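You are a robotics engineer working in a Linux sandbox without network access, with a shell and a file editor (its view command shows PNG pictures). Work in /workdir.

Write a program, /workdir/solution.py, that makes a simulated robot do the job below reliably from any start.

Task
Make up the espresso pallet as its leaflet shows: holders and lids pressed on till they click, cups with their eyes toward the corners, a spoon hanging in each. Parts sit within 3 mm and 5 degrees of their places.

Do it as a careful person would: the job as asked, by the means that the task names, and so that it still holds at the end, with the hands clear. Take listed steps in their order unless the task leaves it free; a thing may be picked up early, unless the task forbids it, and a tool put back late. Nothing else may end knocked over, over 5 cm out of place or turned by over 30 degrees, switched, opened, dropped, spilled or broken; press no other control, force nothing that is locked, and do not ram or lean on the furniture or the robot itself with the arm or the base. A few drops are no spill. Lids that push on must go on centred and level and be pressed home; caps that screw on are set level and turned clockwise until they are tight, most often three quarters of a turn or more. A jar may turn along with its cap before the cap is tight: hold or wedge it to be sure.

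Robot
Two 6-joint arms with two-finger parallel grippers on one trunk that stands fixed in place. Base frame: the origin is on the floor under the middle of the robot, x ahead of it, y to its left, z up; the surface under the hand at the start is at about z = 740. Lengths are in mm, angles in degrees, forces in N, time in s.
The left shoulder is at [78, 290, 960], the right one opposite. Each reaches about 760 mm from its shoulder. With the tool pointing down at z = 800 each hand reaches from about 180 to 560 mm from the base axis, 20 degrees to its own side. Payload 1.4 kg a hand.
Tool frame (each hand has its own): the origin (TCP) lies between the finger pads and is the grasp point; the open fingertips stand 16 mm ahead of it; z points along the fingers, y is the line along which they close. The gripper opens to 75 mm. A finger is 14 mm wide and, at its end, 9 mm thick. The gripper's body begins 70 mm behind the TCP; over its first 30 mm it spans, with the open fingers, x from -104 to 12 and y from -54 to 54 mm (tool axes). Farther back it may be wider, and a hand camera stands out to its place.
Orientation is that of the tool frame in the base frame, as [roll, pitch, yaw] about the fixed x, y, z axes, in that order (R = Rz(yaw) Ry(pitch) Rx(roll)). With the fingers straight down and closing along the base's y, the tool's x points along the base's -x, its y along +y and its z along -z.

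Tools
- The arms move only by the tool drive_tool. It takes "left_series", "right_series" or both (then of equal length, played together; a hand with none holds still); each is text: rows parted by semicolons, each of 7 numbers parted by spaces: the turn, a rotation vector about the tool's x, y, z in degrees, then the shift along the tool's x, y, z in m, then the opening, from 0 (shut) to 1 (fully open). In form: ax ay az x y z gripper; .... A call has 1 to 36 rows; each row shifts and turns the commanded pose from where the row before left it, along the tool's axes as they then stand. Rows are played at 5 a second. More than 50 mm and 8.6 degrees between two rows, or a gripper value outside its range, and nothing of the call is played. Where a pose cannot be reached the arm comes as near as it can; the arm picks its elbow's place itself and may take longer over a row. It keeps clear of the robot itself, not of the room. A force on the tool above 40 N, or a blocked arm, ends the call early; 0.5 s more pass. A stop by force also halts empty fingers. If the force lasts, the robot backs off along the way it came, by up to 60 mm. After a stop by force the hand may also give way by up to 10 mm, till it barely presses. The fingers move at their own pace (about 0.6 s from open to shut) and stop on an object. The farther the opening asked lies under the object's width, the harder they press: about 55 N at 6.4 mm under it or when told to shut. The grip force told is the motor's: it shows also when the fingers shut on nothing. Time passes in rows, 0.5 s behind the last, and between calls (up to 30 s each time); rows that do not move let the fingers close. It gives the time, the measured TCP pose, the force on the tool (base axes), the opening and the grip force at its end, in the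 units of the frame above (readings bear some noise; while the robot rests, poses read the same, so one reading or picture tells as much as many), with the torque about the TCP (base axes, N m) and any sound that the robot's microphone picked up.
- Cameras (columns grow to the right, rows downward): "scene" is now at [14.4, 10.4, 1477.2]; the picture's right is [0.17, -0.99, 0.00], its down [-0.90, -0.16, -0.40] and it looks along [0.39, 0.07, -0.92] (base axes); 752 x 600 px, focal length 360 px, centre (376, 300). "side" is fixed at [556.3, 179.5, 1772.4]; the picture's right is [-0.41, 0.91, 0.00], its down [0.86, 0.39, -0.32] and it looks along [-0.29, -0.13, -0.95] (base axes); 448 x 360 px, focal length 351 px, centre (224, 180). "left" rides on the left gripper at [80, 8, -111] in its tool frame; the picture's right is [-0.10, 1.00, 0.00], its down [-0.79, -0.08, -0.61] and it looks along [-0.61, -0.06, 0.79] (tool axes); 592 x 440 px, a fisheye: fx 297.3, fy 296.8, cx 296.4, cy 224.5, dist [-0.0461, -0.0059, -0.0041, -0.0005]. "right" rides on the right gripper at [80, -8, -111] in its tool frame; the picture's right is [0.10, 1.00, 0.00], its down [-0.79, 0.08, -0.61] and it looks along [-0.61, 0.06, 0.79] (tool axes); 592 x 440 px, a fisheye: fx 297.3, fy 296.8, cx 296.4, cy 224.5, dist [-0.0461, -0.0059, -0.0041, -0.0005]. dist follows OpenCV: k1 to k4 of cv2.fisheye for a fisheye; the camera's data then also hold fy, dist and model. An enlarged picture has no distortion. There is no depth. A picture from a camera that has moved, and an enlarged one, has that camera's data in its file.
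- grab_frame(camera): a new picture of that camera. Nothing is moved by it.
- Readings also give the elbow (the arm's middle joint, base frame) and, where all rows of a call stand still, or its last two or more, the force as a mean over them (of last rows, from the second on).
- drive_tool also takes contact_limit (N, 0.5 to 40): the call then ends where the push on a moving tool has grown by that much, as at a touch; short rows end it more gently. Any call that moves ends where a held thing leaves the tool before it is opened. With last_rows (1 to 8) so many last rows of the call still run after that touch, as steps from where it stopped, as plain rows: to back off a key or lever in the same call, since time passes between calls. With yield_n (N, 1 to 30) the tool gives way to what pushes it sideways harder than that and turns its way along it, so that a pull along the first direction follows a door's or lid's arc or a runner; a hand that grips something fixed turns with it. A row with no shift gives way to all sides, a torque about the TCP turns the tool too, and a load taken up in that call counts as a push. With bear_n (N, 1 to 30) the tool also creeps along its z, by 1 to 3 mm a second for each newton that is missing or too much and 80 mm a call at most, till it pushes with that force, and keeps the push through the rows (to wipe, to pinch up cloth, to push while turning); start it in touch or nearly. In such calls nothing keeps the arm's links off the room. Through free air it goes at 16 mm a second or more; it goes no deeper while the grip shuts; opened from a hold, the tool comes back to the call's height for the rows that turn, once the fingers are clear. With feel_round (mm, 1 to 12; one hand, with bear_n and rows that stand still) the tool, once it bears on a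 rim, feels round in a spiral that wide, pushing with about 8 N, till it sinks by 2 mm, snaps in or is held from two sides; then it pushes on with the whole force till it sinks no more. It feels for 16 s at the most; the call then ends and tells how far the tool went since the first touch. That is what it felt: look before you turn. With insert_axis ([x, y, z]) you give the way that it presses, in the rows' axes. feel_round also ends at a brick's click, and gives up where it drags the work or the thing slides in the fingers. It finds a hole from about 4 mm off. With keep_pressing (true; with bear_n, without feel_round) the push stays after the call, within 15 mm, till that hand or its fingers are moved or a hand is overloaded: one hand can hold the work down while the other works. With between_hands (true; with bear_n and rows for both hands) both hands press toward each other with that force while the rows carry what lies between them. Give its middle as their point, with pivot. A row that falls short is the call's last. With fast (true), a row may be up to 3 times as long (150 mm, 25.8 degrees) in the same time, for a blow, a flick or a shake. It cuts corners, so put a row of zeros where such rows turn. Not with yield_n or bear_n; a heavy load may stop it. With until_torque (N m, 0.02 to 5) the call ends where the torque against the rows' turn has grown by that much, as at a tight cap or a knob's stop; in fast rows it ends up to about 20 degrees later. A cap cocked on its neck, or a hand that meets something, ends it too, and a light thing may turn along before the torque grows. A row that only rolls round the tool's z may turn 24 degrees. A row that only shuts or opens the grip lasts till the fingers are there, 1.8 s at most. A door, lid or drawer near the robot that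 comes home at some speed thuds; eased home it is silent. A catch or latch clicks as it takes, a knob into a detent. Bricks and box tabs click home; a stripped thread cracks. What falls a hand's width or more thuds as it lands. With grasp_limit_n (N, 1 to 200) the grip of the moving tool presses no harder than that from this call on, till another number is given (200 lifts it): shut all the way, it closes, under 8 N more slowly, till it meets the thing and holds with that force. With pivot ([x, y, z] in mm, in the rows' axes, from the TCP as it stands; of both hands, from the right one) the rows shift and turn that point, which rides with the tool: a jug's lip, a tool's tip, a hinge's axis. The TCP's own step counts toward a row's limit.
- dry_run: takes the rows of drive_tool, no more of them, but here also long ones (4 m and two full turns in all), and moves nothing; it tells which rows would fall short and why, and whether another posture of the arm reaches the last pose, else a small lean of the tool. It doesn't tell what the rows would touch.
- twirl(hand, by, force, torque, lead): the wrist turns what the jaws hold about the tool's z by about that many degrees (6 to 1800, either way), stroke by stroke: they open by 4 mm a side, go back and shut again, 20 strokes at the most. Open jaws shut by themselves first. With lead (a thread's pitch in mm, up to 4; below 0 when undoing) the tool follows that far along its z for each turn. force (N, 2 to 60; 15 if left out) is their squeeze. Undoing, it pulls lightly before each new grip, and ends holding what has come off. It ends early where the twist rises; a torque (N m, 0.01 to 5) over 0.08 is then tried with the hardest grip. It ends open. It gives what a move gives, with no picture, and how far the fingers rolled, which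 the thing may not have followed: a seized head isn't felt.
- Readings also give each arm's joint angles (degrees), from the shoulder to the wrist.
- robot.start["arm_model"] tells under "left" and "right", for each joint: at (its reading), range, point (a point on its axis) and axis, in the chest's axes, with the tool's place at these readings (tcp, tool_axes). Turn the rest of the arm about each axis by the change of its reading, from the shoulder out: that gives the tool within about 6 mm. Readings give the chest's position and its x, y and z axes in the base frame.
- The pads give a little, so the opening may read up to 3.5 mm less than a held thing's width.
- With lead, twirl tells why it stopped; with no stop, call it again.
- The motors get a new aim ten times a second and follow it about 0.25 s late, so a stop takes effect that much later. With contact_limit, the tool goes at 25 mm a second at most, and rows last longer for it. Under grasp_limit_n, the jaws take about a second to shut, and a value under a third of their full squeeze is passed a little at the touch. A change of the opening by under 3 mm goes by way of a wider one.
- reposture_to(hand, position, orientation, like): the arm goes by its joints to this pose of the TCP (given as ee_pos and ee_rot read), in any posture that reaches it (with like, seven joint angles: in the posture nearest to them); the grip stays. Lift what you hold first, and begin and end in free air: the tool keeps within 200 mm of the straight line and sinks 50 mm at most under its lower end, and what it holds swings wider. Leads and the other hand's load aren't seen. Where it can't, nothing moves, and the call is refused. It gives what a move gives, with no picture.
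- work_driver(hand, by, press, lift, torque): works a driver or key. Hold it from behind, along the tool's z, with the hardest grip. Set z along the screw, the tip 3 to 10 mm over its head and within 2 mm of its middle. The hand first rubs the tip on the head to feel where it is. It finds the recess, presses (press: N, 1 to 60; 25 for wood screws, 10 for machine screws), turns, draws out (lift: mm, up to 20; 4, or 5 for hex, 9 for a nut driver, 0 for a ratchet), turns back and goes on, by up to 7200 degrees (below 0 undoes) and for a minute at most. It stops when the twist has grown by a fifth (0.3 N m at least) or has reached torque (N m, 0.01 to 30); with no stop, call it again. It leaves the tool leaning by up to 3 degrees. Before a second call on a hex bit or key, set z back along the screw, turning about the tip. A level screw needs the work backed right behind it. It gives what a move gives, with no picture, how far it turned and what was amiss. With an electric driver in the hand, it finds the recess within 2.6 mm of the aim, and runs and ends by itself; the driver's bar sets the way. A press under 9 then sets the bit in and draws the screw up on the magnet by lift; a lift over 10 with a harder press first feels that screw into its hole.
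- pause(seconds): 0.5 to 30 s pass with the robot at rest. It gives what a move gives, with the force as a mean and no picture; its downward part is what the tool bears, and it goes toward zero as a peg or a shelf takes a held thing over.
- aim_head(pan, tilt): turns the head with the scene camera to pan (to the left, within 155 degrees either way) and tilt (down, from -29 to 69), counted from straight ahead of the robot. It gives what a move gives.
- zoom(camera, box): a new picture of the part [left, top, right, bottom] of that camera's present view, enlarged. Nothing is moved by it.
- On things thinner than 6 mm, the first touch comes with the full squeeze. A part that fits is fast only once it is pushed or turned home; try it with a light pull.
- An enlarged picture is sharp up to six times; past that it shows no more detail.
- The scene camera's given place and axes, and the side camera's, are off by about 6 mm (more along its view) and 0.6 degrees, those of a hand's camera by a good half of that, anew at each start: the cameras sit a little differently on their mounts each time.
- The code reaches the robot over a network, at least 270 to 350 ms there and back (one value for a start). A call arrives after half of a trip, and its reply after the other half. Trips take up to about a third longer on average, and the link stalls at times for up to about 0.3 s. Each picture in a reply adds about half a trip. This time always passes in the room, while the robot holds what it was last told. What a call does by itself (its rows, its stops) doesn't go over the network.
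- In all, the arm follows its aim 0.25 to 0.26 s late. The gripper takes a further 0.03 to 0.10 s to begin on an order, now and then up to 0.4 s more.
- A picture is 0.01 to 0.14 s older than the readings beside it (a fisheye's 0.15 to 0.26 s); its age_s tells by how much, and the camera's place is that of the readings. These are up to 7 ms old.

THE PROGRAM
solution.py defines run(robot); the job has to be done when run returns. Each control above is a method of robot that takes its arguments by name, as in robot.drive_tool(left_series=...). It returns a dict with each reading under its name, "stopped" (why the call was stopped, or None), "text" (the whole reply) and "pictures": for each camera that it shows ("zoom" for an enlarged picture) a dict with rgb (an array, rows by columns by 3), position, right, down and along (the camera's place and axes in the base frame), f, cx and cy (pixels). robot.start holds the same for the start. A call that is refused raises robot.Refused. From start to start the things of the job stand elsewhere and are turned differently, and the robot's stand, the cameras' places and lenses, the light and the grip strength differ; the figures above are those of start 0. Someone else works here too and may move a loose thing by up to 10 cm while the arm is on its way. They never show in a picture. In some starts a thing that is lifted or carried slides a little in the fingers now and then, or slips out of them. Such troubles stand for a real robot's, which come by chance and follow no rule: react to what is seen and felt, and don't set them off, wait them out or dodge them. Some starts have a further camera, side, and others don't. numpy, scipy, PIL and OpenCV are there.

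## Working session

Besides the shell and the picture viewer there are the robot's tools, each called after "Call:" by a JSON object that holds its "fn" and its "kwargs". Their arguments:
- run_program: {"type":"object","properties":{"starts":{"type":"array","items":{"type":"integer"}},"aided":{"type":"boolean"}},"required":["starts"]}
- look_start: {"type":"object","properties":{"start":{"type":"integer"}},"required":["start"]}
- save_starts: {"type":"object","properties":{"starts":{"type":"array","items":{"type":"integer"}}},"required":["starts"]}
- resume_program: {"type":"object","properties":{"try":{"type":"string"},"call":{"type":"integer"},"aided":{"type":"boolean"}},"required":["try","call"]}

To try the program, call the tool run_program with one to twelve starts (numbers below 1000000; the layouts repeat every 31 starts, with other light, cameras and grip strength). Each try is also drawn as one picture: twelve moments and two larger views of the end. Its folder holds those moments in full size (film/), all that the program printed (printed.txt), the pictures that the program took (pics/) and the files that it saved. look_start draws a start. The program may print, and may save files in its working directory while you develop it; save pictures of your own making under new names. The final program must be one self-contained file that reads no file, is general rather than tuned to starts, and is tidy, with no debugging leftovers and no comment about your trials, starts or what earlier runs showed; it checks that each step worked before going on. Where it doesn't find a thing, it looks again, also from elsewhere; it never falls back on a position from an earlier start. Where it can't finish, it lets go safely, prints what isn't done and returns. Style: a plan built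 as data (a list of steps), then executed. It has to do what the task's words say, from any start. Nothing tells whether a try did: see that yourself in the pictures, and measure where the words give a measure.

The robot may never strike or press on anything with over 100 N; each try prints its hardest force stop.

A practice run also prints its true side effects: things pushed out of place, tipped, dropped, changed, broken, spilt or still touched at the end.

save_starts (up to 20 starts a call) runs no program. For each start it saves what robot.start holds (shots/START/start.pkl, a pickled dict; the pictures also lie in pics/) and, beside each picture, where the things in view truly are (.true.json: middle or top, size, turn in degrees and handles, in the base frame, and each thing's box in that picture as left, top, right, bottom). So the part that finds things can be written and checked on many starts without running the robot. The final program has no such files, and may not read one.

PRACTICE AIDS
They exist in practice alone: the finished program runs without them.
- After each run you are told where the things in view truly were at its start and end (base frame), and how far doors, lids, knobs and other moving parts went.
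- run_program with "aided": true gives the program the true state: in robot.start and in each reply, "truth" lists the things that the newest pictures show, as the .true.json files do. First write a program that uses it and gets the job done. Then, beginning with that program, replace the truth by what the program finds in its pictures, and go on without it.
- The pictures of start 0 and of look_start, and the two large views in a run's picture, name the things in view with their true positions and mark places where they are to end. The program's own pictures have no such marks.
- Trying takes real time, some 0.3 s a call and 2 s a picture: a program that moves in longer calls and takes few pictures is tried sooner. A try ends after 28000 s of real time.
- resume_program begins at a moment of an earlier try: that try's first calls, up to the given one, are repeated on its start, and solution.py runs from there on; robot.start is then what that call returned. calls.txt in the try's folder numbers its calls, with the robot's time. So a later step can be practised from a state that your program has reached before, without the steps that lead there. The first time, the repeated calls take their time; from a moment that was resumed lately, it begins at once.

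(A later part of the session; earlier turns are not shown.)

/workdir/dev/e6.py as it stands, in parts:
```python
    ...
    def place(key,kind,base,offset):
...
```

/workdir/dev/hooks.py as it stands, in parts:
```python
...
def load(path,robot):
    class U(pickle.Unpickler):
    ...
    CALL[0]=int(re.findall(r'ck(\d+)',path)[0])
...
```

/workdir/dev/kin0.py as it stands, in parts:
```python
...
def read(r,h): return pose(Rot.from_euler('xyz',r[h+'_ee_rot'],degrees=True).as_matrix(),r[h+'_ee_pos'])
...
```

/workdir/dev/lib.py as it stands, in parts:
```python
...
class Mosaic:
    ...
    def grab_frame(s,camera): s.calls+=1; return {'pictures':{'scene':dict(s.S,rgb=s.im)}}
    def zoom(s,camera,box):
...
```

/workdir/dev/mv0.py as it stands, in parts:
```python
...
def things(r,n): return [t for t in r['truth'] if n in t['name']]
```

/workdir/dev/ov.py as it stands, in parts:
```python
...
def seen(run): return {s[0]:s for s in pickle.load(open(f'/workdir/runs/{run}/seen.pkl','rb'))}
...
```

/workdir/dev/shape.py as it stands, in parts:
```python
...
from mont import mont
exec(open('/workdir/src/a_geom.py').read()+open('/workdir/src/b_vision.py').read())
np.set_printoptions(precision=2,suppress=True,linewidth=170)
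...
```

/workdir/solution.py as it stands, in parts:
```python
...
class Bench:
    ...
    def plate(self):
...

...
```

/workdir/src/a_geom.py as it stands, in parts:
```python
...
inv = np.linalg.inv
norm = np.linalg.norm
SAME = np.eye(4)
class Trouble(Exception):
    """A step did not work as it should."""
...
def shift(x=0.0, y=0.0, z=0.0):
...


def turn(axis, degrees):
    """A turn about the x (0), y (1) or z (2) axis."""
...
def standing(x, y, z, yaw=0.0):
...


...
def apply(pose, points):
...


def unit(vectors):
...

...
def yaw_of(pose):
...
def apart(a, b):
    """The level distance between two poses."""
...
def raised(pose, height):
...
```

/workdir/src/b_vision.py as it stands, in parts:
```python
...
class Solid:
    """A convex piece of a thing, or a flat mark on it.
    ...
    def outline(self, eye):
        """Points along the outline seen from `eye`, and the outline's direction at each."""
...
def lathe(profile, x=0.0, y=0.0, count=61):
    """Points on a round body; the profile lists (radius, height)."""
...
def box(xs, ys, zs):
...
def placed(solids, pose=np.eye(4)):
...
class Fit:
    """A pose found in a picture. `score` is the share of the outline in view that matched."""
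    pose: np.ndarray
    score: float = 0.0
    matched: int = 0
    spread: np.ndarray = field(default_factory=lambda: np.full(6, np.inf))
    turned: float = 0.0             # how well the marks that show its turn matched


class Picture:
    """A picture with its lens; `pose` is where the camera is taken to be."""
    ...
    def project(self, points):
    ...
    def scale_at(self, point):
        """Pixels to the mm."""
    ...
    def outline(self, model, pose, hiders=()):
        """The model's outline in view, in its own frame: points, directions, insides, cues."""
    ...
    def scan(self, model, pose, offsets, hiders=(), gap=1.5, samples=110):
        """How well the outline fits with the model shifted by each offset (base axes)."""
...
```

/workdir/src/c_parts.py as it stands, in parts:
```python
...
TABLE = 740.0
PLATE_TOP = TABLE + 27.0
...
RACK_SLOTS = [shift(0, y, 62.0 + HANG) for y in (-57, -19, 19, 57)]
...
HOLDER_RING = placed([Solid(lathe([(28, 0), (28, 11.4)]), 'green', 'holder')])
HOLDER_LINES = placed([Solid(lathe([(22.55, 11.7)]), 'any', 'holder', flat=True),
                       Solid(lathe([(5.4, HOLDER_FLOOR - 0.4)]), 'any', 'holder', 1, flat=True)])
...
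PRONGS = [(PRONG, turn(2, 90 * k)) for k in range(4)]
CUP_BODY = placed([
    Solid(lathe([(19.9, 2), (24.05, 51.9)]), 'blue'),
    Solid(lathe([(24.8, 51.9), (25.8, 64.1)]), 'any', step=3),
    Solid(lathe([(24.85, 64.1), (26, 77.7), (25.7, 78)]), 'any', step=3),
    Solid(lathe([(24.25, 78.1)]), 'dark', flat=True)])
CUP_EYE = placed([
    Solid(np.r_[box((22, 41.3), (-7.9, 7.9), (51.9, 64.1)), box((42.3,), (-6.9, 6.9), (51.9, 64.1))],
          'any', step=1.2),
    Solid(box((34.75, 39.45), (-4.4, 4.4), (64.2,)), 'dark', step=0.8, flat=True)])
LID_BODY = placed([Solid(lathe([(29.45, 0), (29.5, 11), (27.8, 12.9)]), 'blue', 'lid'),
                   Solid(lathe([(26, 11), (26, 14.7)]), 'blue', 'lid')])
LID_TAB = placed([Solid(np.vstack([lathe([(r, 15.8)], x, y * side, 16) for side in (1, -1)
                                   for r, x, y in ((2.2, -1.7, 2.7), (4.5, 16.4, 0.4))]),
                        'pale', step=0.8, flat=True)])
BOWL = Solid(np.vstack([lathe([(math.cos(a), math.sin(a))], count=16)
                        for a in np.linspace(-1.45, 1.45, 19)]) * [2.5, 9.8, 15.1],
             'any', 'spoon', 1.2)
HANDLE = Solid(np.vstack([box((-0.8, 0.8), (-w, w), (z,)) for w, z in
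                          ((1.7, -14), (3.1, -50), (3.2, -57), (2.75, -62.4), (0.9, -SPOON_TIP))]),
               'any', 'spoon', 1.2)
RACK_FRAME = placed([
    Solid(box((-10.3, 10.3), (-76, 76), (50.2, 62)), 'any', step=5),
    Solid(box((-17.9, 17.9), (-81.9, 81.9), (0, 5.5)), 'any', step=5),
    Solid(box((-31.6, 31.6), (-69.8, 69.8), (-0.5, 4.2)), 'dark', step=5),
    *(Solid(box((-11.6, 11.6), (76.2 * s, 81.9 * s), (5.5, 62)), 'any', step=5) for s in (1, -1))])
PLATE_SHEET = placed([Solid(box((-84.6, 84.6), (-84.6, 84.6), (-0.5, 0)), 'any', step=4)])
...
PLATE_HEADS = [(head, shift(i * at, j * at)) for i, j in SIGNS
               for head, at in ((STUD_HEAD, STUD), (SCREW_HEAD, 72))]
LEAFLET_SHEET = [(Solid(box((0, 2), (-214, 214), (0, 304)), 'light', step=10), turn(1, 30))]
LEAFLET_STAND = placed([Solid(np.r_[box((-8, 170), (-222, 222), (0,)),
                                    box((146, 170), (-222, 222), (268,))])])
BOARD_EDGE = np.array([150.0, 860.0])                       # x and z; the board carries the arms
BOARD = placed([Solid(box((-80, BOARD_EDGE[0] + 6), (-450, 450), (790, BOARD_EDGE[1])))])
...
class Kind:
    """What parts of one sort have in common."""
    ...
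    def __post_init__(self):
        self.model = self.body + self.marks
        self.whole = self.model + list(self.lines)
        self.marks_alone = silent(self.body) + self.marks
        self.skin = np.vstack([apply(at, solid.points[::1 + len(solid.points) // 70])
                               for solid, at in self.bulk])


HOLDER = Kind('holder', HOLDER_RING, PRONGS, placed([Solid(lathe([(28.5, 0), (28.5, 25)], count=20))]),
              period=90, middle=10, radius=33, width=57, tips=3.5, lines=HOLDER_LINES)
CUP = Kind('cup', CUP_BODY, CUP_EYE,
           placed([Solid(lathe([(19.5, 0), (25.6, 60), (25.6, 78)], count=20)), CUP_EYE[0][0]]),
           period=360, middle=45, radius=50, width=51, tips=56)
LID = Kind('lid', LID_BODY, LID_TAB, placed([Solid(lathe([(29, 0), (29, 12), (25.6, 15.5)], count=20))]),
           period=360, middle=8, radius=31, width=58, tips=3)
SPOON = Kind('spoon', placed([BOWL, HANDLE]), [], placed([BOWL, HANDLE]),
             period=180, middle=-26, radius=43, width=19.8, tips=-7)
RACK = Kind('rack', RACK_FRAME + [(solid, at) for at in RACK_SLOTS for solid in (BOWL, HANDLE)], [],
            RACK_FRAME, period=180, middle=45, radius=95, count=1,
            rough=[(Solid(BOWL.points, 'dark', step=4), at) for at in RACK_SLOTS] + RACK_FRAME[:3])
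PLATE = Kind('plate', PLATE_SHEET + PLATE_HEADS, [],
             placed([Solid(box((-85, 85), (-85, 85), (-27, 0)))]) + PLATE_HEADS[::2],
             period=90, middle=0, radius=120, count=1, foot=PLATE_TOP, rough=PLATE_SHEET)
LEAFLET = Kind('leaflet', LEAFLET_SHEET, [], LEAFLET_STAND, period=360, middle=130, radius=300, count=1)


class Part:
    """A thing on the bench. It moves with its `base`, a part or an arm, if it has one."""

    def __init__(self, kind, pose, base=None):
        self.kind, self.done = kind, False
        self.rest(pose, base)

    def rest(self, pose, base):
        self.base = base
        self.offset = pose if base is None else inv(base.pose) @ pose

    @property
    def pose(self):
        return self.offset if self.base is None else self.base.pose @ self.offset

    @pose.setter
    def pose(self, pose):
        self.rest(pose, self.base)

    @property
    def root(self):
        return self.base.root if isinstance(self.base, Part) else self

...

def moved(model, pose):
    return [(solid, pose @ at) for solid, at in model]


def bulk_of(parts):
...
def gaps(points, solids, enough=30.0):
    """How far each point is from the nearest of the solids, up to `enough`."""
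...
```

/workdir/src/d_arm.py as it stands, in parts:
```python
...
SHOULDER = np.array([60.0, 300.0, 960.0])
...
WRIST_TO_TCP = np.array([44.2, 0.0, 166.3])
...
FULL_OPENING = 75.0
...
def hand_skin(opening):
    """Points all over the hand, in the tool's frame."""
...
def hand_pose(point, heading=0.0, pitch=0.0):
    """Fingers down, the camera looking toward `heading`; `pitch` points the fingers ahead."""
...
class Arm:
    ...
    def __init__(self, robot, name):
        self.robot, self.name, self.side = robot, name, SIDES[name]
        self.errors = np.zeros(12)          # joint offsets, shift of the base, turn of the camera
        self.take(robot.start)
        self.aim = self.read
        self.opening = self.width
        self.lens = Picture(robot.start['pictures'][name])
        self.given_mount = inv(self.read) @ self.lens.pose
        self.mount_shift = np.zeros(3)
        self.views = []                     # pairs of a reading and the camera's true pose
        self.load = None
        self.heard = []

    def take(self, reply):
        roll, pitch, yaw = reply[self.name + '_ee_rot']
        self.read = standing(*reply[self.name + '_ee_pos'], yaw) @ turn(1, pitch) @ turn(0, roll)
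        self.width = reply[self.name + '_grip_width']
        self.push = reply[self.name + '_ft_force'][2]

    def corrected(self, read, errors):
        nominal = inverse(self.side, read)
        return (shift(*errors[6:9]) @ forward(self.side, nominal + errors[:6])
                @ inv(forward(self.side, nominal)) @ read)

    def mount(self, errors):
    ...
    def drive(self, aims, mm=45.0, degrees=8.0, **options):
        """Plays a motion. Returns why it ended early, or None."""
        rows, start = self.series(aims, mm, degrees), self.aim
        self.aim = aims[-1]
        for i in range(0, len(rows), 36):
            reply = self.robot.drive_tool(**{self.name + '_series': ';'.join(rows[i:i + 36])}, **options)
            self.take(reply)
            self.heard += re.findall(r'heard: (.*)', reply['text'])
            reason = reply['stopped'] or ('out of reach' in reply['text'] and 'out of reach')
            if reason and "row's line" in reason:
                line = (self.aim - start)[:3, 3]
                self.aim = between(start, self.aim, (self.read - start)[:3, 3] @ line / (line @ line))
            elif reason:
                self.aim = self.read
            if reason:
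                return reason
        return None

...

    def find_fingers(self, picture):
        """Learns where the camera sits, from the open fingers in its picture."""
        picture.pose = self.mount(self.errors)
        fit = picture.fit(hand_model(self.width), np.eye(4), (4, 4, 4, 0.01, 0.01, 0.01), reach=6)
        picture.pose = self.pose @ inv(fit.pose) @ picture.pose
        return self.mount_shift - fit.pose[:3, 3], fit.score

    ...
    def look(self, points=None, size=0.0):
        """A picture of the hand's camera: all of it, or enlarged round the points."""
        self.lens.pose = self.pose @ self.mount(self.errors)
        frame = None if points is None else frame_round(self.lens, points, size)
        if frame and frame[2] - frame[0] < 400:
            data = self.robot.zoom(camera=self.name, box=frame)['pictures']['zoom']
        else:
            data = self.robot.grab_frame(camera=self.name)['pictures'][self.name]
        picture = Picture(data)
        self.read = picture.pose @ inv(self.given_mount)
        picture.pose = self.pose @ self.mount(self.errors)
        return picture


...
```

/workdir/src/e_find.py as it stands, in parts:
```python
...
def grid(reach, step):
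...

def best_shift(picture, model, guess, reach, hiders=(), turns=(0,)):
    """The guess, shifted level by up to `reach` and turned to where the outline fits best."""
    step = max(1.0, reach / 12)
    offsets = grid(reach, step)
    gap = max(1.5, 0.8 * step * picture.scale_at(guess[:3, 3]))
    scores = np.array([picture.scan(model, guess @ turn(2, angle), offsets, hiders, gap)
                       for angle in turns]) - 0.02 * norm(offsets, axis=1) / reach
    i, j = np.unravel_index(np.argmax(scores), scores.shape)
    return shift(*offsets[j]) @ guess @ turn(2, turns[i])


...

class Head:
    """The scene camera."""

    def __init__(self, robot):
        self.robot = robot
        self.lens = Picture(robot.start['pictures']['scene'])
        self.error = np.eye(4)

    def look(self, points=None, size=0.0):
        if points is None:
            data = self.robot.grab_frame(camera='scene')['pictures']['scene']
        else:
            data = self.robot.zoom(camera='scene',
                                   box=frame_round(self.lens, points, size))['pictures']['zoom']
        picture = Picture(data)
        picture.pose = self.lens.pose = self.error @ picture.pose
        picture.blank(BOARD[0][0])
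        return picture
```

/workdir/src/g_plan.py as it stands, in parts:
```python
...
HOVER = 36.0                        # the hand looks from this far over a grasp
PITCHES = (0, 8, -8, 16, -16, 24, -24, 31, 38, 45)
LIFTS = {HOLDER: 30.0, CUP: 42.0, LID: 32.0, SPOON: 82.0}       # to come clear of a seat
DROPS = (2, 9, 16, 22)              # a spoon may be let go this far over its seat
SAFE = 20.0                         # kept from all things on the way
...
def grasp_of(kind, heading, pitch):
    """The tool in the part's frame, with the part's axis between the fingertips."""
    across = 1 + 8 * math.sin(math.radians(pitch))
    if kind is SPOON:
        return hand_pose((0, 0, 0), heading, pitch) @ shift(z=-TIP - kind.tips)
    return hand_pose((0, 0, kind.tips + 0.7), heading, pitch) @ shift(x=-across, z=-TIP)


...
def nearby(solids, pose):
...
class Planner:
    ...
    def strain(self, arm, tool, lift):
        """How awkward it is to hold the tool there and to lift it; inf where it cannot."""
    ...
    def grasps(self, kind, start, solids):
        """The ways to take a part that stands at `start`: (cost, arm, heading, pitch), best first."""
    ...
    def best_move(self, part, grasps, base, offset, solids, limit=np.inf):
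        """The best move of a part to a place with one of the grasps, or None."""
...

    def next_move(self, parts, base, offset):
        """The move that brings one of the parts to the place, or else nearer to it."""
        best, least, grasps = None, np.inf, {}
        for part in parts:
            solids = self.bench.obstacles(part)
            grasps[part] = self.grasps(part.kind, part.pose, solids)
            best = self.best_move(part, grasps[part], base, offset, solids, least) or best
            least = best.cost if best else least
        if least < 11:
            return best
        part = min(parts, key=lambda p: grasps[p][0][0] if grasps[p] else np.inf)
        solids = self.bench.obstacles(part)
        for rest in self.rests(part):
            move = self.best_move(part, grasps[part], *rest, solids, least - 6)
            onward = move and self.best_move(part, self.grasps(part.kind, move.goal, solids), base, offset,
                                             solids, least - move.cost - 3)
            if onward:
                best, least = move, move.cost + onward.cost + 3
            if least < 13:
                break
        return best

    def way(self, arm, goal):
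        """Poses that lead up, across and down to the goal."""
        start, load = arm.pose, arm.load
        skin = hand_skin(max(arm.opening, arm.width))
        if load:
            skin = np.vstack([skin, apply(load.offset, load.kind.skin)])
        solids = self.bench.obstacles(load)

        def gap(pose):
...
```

```bash
cd /workdir && cp -r src /tmp/src_old && python3 - <<'E'
s=open('src/c_parts.py').read()
s=s.replace("lathe([(r, 15.8)], x, y * side, 16)","lathe([(r, 15.9)], x, y * side, 16)").replace("((2.2, -1.7, 2.7), (4.5, 16.4, 0.4))","((2.4, -1.55, 2.6), (4.6, 16.35, 0.4))")
s=s.replace('''        self.model = self.body + self.marks
        self.whole = self.model + list(self.lines)
''','''        self.rough = self.rough or self.body
        self.whole = self.body + self.marks + list(self.lines)
''')
a=s.index("HOLDER = Kind("); b=s.index("def moved(")
s=s[:a]+'''HOLDER = Kind('holder', HOLDER_RING, PRONGS, placed([Solid(lathe([(28.5, 0), (28.5, 25)], count=20))]),
              period=90, middle=10, radius=33, width=56, tips=3.7, lines=HOLDER_LINES)
CUP = Kind('cup', CUP_BODY, CUP_EYE,
           placed([Solid(lathe([(20, 0), (26, 60), (26, 78)], count=20)), CUP_EYE[0][0]]),
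           period=360, middle=45, radius=50, width=51, tips=57)
LID = Kind('lid', LID_BODY, LID_TAB, placed([Solid(lathe([(29.5, 0), (29.5, 12), (26, 15.5)], count=20))]),
           period=360, middle=8, radius=31, width=59, tips=4)
SPOON = Kind('spoon', placed([BOWL, HANDLE]), [], placed([BOWL, HANDLE]), period=180, middle=-26,
             radius=43, width=19, tips=-7, rough=placed([Solid(BOWL.points, 'dark', step=4)]))
RACK = Kind('rack', RACK_FRAME, [], RACK_FRAME, period=180, middle=45, radius=95, count=1,
            rough=RACK_FRAME[:3])
PLATE = Kind('plate', PLATE_SHEET + PLATE_HEADS, [],
             placed([Solid(box((-85, 85), (-85, 85), (-27, -2)))]) + PLATE_HEADS[::2],
             period=90, middle=0, radius=120, count=1, foot=PLATE_TOP, rough=PLATE_SHEET)
LEAFLET = Kind('leaflet', LEAFLET_SHEET, [], LEAFLET_STAND, period=360, middle=130, radius=300, count=1)


class Part:
    """A thing on the bench. It moves with its `base`, a part or an arm, if it has one."""

    def __init__(self, kind, offset=SAME, base=None):
        self.kind, self.offset, self.base = kind, offset, base
        self.lost = base is None        # its place is not known
        self.fast = False               # it has snapped on its base

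    def rest(self, pose, base):
        self.base, self.lost = base, False
        self.offset = pose if base is None else inv(base.pose) @ pose

    @property
    def pose(self):
        return self.offset if self.base is None else self.base.pose @ self.offset

    @pose.setter
    def pose(self, pose):
        self.rest(pose, self.base)

    @property
    def root(self):
        return self.base.root if isinstance(self.base, Part) else self

    @property
    def middle(self):
        return apply(self.pose, [0, 0, self.kind.middle])


'''+s[b:]
open('src/c_parts.py','w').write(s)

s=open('src/b_vision.py').read()
s=s.replace("    turned: float = 0.0             # how well the marks that show its turn matched\n","")
open('src/b_vision.py','w').write(s)

s=open('src/a_geom.py').read()
s+='''def levelled(pose, height):
    return standing(*pose[:2, 3], height, yaw_of(pose))


'''
s=s.replace("\n\n\n\ndef levelled","\n\n\ndef levelled")
open('src/a_geom.py','w').write(s)

s=open('src/d_arm.py').read()
s=s.replace('''        self.push = reply[self.name + '_ft_force'][2]
''','''        self.push = reply[self.name + '_ft_force'][2]
        self.elbow = np.array(reply[self.name + '_elbow'])
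        self.listen(reply)

    def listen(self, reply):
        self.heard += ' '.join(re.findall(r'heard: .*', reply.get('text', '')))
''')
s=s.replace("        self.take(robot.start)\n","        self.heard = ''\n        self.take(robot.start)\n").replace("        self.load = None\n        self.heard = []\n","        self.load = None\n")
s=s.replace("            self.heard += re.findall(r'heard: (.*)', reply['text'])\n","")
s=s.replace('''    def find_fingers(''','''    def limbs(self):
        """The whole arm, roughly, as it stands in the head's way."""
        joints = [SHOULDER * [1, self.side, 1], self.elbow, *apply(self.pose, [-WRIST_TO_TCP, (0, 0, -50)])]
        cube = box(*[(-75, 75)] * 3)
        return placed([Solid(np.r_[a + cube, b + cube]) for a, b in zip(joints, joints[1:])])

    def holds(self):
        """Whether the fingers are as far apart as on what they should hold."""
        return self.load is not None and -6 < self.width - self.load.kind.width < 4

    def find_fingers(''')
s=s.replace('''            data = self.robot.zoom(camera=self.name, box=frame)['pictures']['zoom']
        else:
            data = self.robot.grab_frame(camera=self.name)['pictures'][self.name]
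        picture = Picture(data)
''','''            reply, name = self.robot.zoom(camera=self.name, box=frame), 'zoom'
        else:
            reply, name = self.robot.grab_frame(camera=self.name), self.name
        self.listen(reply)
        picture = Picture(reply['pictures'][name])
''')
open('src/d_arm.py','w').write(s)

s=open('src/e_find.py').read()
a=s.index("def best_shift("); b=s.index("class Head:")
s=s[:a]+'''def best_shift(picture, model, guesses, reach, hiders=(), axes=np.eye(3)):
    """Of the guesses, each shifted by up to `reach` along two axes, the one that fits best."""
    step = max(1.0, reach / 12)
    offsets = grid(reach, step) @ axes
    gap = max(1.5, 0.8 * step * picture.scale_at(guesses[0][:3, 3]))
    scores = np.array([picture.scan(model, guess, offsets, hiders, gap) for guess in guesses])
    i, j = np.unravel_index(np.argmax(scores - 0.02 * norm(offsets, axis=1) / reach), scores.shape)
    return shift(*offsets[j]) @ guesses[i]


def turns_of(pose, angles):
    return [pose @ turn(2, angle) for angle in angles]


def locate(picture, model, guess, frame, reach, doubt, hiders, leans=(0,)):
    """Fits a model that may be `reach` from the guess any way, and lean about the frame's y axis."""
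    view = unit(frame[:3, 3] - picture.pose[:3, 3])
    across = unit(np.cross(view, picture.pose[:3, 1]))
    guesses = [shift(*depth * reach * view) @ frame @ turn(1, lean) @ inv(frame) @ guess
               for lean in leans for depth in ((0, -0.5, 0.5) if reach > 10 else (0,))]
    pose = best_shift(picture, model, guesses, reach, hiders, np.array([across, np.cross(view, across), view]))
    for width in (5, 2.5) if reach > 10 else (2.5,):
        fit = picture.fit(model, pose, doubt, hiders, width, pose @ inv(guess) @ frame)
        pose = fit.pose
    return fit


def best_turn(picture, kind, pose, span, hiders=()):
    """The pose, turned by up to `span` to where the marks fit best."""
    gap = max(1.5, 0.8 * picture.scale_at(pose[:3, 3]))
    return max(turns_of(pose, np.arange(-span, span + 1, 3.0)),
               key=lambda p: picture.scan(kind.marks_alone, p, np.zeros((1, 3)), hiders, gap)[0])


def fit_turn(picture, kind, pose, span, hiders):
    """The pose, turned just as the marks show; None where too little of them is to be seen."""
    near = best_turn(picture, kind, pose, span, hiders)
    fit = picture.fit(kind.marks_alone, near, (0.4, 0.4, 0.01, 0.01, 0.01, 4), hiders, 1.5, near)
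    if fit.score < 0.55 or fit.matched < 24 or fit.spread[5] > 1.6:
        return None
    return pose @ turn(2, yaw_of(inv(pose) @ fit.pose))


def candidates(picture, model, yaws, spots, step):
    """Those of the spots, `step` apart, where the model may stand; best first."""
    spots = spots[picture.shows(picture.project(spots))]
    tiles = np.unique(spots // 200, axis=0, return_inverse=True)[1].ravel()
    found = []
    for tile in range(tiles.max(initial=-1) + 1):
        here = spots[tiles == tile]
        middle = here.mean(0)
        gap = max(1.5, 0.7 * step * picture.scale_at(middle))
        for yaw in yaws:
            scores = picture.scan(model, standing(*middle, yaw), here - middle, gap=gap, samples=44)
            found += [(scores[i], standing(*here[i], yaw)) for i in np.argsort(-scores)[:120]
                      if scores[i] > 0.3]
    kept = []
    for _, pose in sorted(found, key=lambda item: -item[0]):
        if len(kept) < 16 and all(apart(pose, other) > 35 for other in kept):
            kept.append(pose)
    return kept


def fit_standing(picture, kind, model, guess, reach, hiders):
    """Fits a part that stands level, up to `reach` from the guess and turned any way."""
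    pose = best_shift(picture, model, turns_of(guess, (0,) if kind.marks else (0, -2, 2, -4, 4)), reach, hiders)
    fit = picture.fit(model, pose, (4, 4, 15, 0.01, 0.01, 0.01 if kind.marks else 4), hiders,
                      max(2.5, kind.radius / 25))
    if kind.marks and fit.matched:
        pose = best_turn(picture, kind, fit.pose, kind.period / 2, hiders)
        fit.pose = picture.fit(kind.whole, pose, (1, 1, 1, 0.01, 0.01, 3), hiders, 1.5).pose
    return fit


'''+s[b:]+"\n\n"
open('src/e_find.py','w').write(s.rstrip('\n')+'\n\n\n')
E
cat > src/f_bench.py <<'E'
# ---------------------------------------------------------------- what is on the bench

def set_down(pose, height, eye=None):
    """The pose, brought to that height: along the line of sight from `eye`, or straight."""
    way = np.array([0, 0, 1.0]) if eye is None else pose[:3, 3] - eye
    return shift(*way * (height - pose[2, 3]) / way[2]) @ pose


class Bench:
    """All that is known of the things on the bench."""

    def __init__(self, robot):
        self.head = Head(robot)
        self.things = [Part(kind) for kind in (PLATE, HOLDER, CUP, LID, LEAFLET, RACK)
                       for _ in range(kind.count)]
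        self.plate, rack = self.things[0], self.things[-1]
        self.things += [Part(SPOON, slot, rack) for slot in RACK_SLOTS]
        self.board = BOARD
        self.table = None           # planes round the space that is known to be over the table

    @property
    def parts(self):
        """The things whose places are known."""
        return [part for part in self.things if not part.root.lost]

    @property
    def loose(self):
        return [part for part in self.parts if part.base is None and part.kind is not LEAFLET]

    def all_of(self, kind):
        return [part for part in self.parts if part.kind is kind]

    def obstacles(self, *but):
        return self.board + bulk_of(part for part in self.parts if part not in but)

    def group_of(self, part):
        """The part and all that it carries."""
        return [part] + [member for other in self.things if other.base is part
                         for member in self.group_of(other)]

    def model_of(self, part, pieces):
        """The pieces of that name (see Kind) of the part and of all that it carries."""
        return [piece for member in self.group_of(part)
                for piece in moved(getattr(member.kind, pieces), inv(part.pose) @ member.pose)]

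    def free_spots(self, kind, step):
        """Places within the arms' reach where a part of this kind could stand."""
        spots = grid(900, step) + [0, 0, kind.foot]
        spots = spots[spots[:, 0] > BOARD_EDGE[0]]
        if kind is PLATE:
            return spots[norm(spots[:, :2], axis=1) < 620]
        spots = spots[norm(spots[:, :2] - self.plate.pose[:2, 3], axis=1) < 560]
        return spots[gaps(spots + [0, 0, 5], bulk_of(self.parts)) > 12]

    def search(self, viewer, hiders=()):
        """Looks for all that is lost, with the head's camera or a hand's."""
        for kind in (PLATE, HOLDER, CUP, LID, LEAFLET, RACK):
            wanted = [part for part in self.things if part.kind is kind and part.lost]
            if wanted and (kind is PLATE or not self.plate.lost):
                self.search_for(wanted, viewer, list(hiders))

    def search_for(self, wanted, viewer, hiders):
        """Looks for lost parts of one kind, and takes in what bears a close look."""
        kind = wanted[0].kind
        step, half = max(3.5, kind.radius / 24), min(kind.period / 2, 90)
        spots = self.free_spots(kind, step)
        picture = viewer.look(spots[::50]) if kind in (PLATE, RACK) else viewer.look()
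        yaws = [0] if kind.marks else yaw_of(wanted[0].pose) + np.arange(-half, half, 6.0)
        for guess in candidates(picture, self.model_of(wanted[0], 'rough'), yaws, spots, step):
            if not wanted or (kind is LEAFLET and not self.faces_plate(guess)):
                continue
            close = viewer.look(apply(guess, [0, 0, kind.middle]), kind.radius + 15)
            fit = fit_standing(close, kind, self.model_of(wanted[0], 'body'), guess, 2.5 * step,
                               self.obstacles() + hiders)
            if fit.score > 0.45 and fit.matched > 35 and apart(fit.pose, guess) < 6 * step:
                eye = close.pose[:3, 3]
                if kind is PLATE and viewer is self.head and self.table is None:
                    self.head.error = raised(self.head.error, kind.foot - fit.pose[2, 3])
                    eye = None
                wanted.pop().rest(set_down(fit.pose, kind.foot, eye), None)

    def faces_plate(self, leaflet):
        x, y, _ = apply(inv(leaflet), self.plate.pose[:3, 3])
        inside = gaps(np.array([part.middle for part in self.parts]), moved(LEAFLET.bulk, leaflet)) < 0
        return x < -100 and abs(y) < 250 and not inside.any()

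    def learn_table(self):
        """The table is taken to go as far as the things stand."""
        feet = [part.pose[:3, 3] for part in self.loose] + list(apply(self.plate.pose, PLATE.skin))
        self.table = ConvexHull(np.vstack([box((x,), (y,), (0, 1000)) for x, y, _ in feet])).equations

    def call_roll(self, viewer, hiders):
        """Marks as lost what should be in view but is not there. Returns whether all was there."""
        picture, before = viewer.look(), len(self.parts)
        for part in self.loose:
            model, hiding = self.model_of(part, 'body'), hiders + self.obstacles(*self.group_of(part))
            whole = len(picture.outline(model, part.pose)[0])
            if (not picture.shows(picture.project(part.middle), 40)
                    or norm(part.middle - picture.pose[:3, 3]) > (1000 if viewer is self.head else 420)
                    or len(picture.outline(model, part.pose, hiding)[0]) < max(30, 0.6 * whole)):
                continue
            part.lost = not (self.shows(picture, part, model, hiding) or self.shows(
                viewer.look(part.middle, part.kind.radius + 30), part, model, hiding))
        return len(self.parts) == before

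    @staticmethod
    def shows(picture, part, model, hiders):
        fit = locate(picture, model, part.pose, shift(*part.middle), 16, (5, 5, 5, 1, 1, 1), hiders)
        return fit.score > 0.5


E
python3 - <<'E'
s=open('/workdir/src/g_plan.py').read()
s=s.replace('''LIFTS = {''','''LOOKOUT = shift(x=-15, z=-115)      # the tool, from the middle of a thing that it looks over
LIFTS = {''')
s=s.replace("PITCHES = (0, 8, -8, 16, -16, 24, -24, 31, 38, 45)","PITCHES = (0, 8, -8, 16, -16, 24, -24, 31, 38, 45, 52)")
s=s.replace("DROPS = (2, 9, 16, 22) ","DROPS = (1, 9, 16, 22) ")
s=s.replace("kind.tips + 0.7)","kind.tips)")
s=s.replace('''    def way(self, arm, goal):''','''    def lookout(self, arm, part, heading):
        """A pose high over the part, near that heading, from which a cup's eye is not hidden."""
        cup = next((p for p in (part, part.base) if p and p.kind is CUP), None)
        solids, skin = nearby(self.bench.obstacles(), part.pose), hand_skin(FULL_OPENING)
        views = []
        for swing, pitch in itertools.product(range(-180, 180, 30), (0, 12, 25, 40, 55)):
            tool = hand_pose(part.middle, heading + swing, pitch) @ LOOKOUT
            tool = raised(tool, max(0, TABLE + 125 - tool[2, 3]))
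            cost = self.strain(arm, tool, 0) + abs(swing) / 70 + abs(pitch - 25 * (part.kind is SPOON)) / 15
            if cup:
                behind = math.cos(math.radians(heading + swing - yaw_of(cup.pose)))
                cost += max(0, behind - 0.2) * (4 + pitch / 6)
            views.append((cost, tool))
        for cost, tool in sorted(views, key=lambda view: view[0]):
            if cost < np.inf and gaps(apply(tool, skin), solids).min() > 12:
                return tool
        raise Trouble(f'the {arm.name} hand cannot look over the {part.kind.name}')

    def way(self, arm, goal):''')
s=s.replace('''    def next_move(self, parts''','''    def hardship(self, parts, base, offset):
        """The cost of bringing the worst placed of the parts straight to the place."""
        costs = []
        for part in parts:
            solids = self.bench.obstacles(part)
            move = self.best_move(part, self.grasps(part.kind, part.pose, solids), base, offset, solids)
            costs.append(move.cost if move else 100)
        return sum(costs)

    def next_move(self, parts''').replace('"""The cost of bringing the worst placed of the parts straight to the place."""','"""How hard it would be to bring the parts straight to the place, all told."""')
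open('/workdir/src/g_plan.py','w').write(s.rstrip('\n')+'\n\n\n')
E
```

```text
(no output)
```

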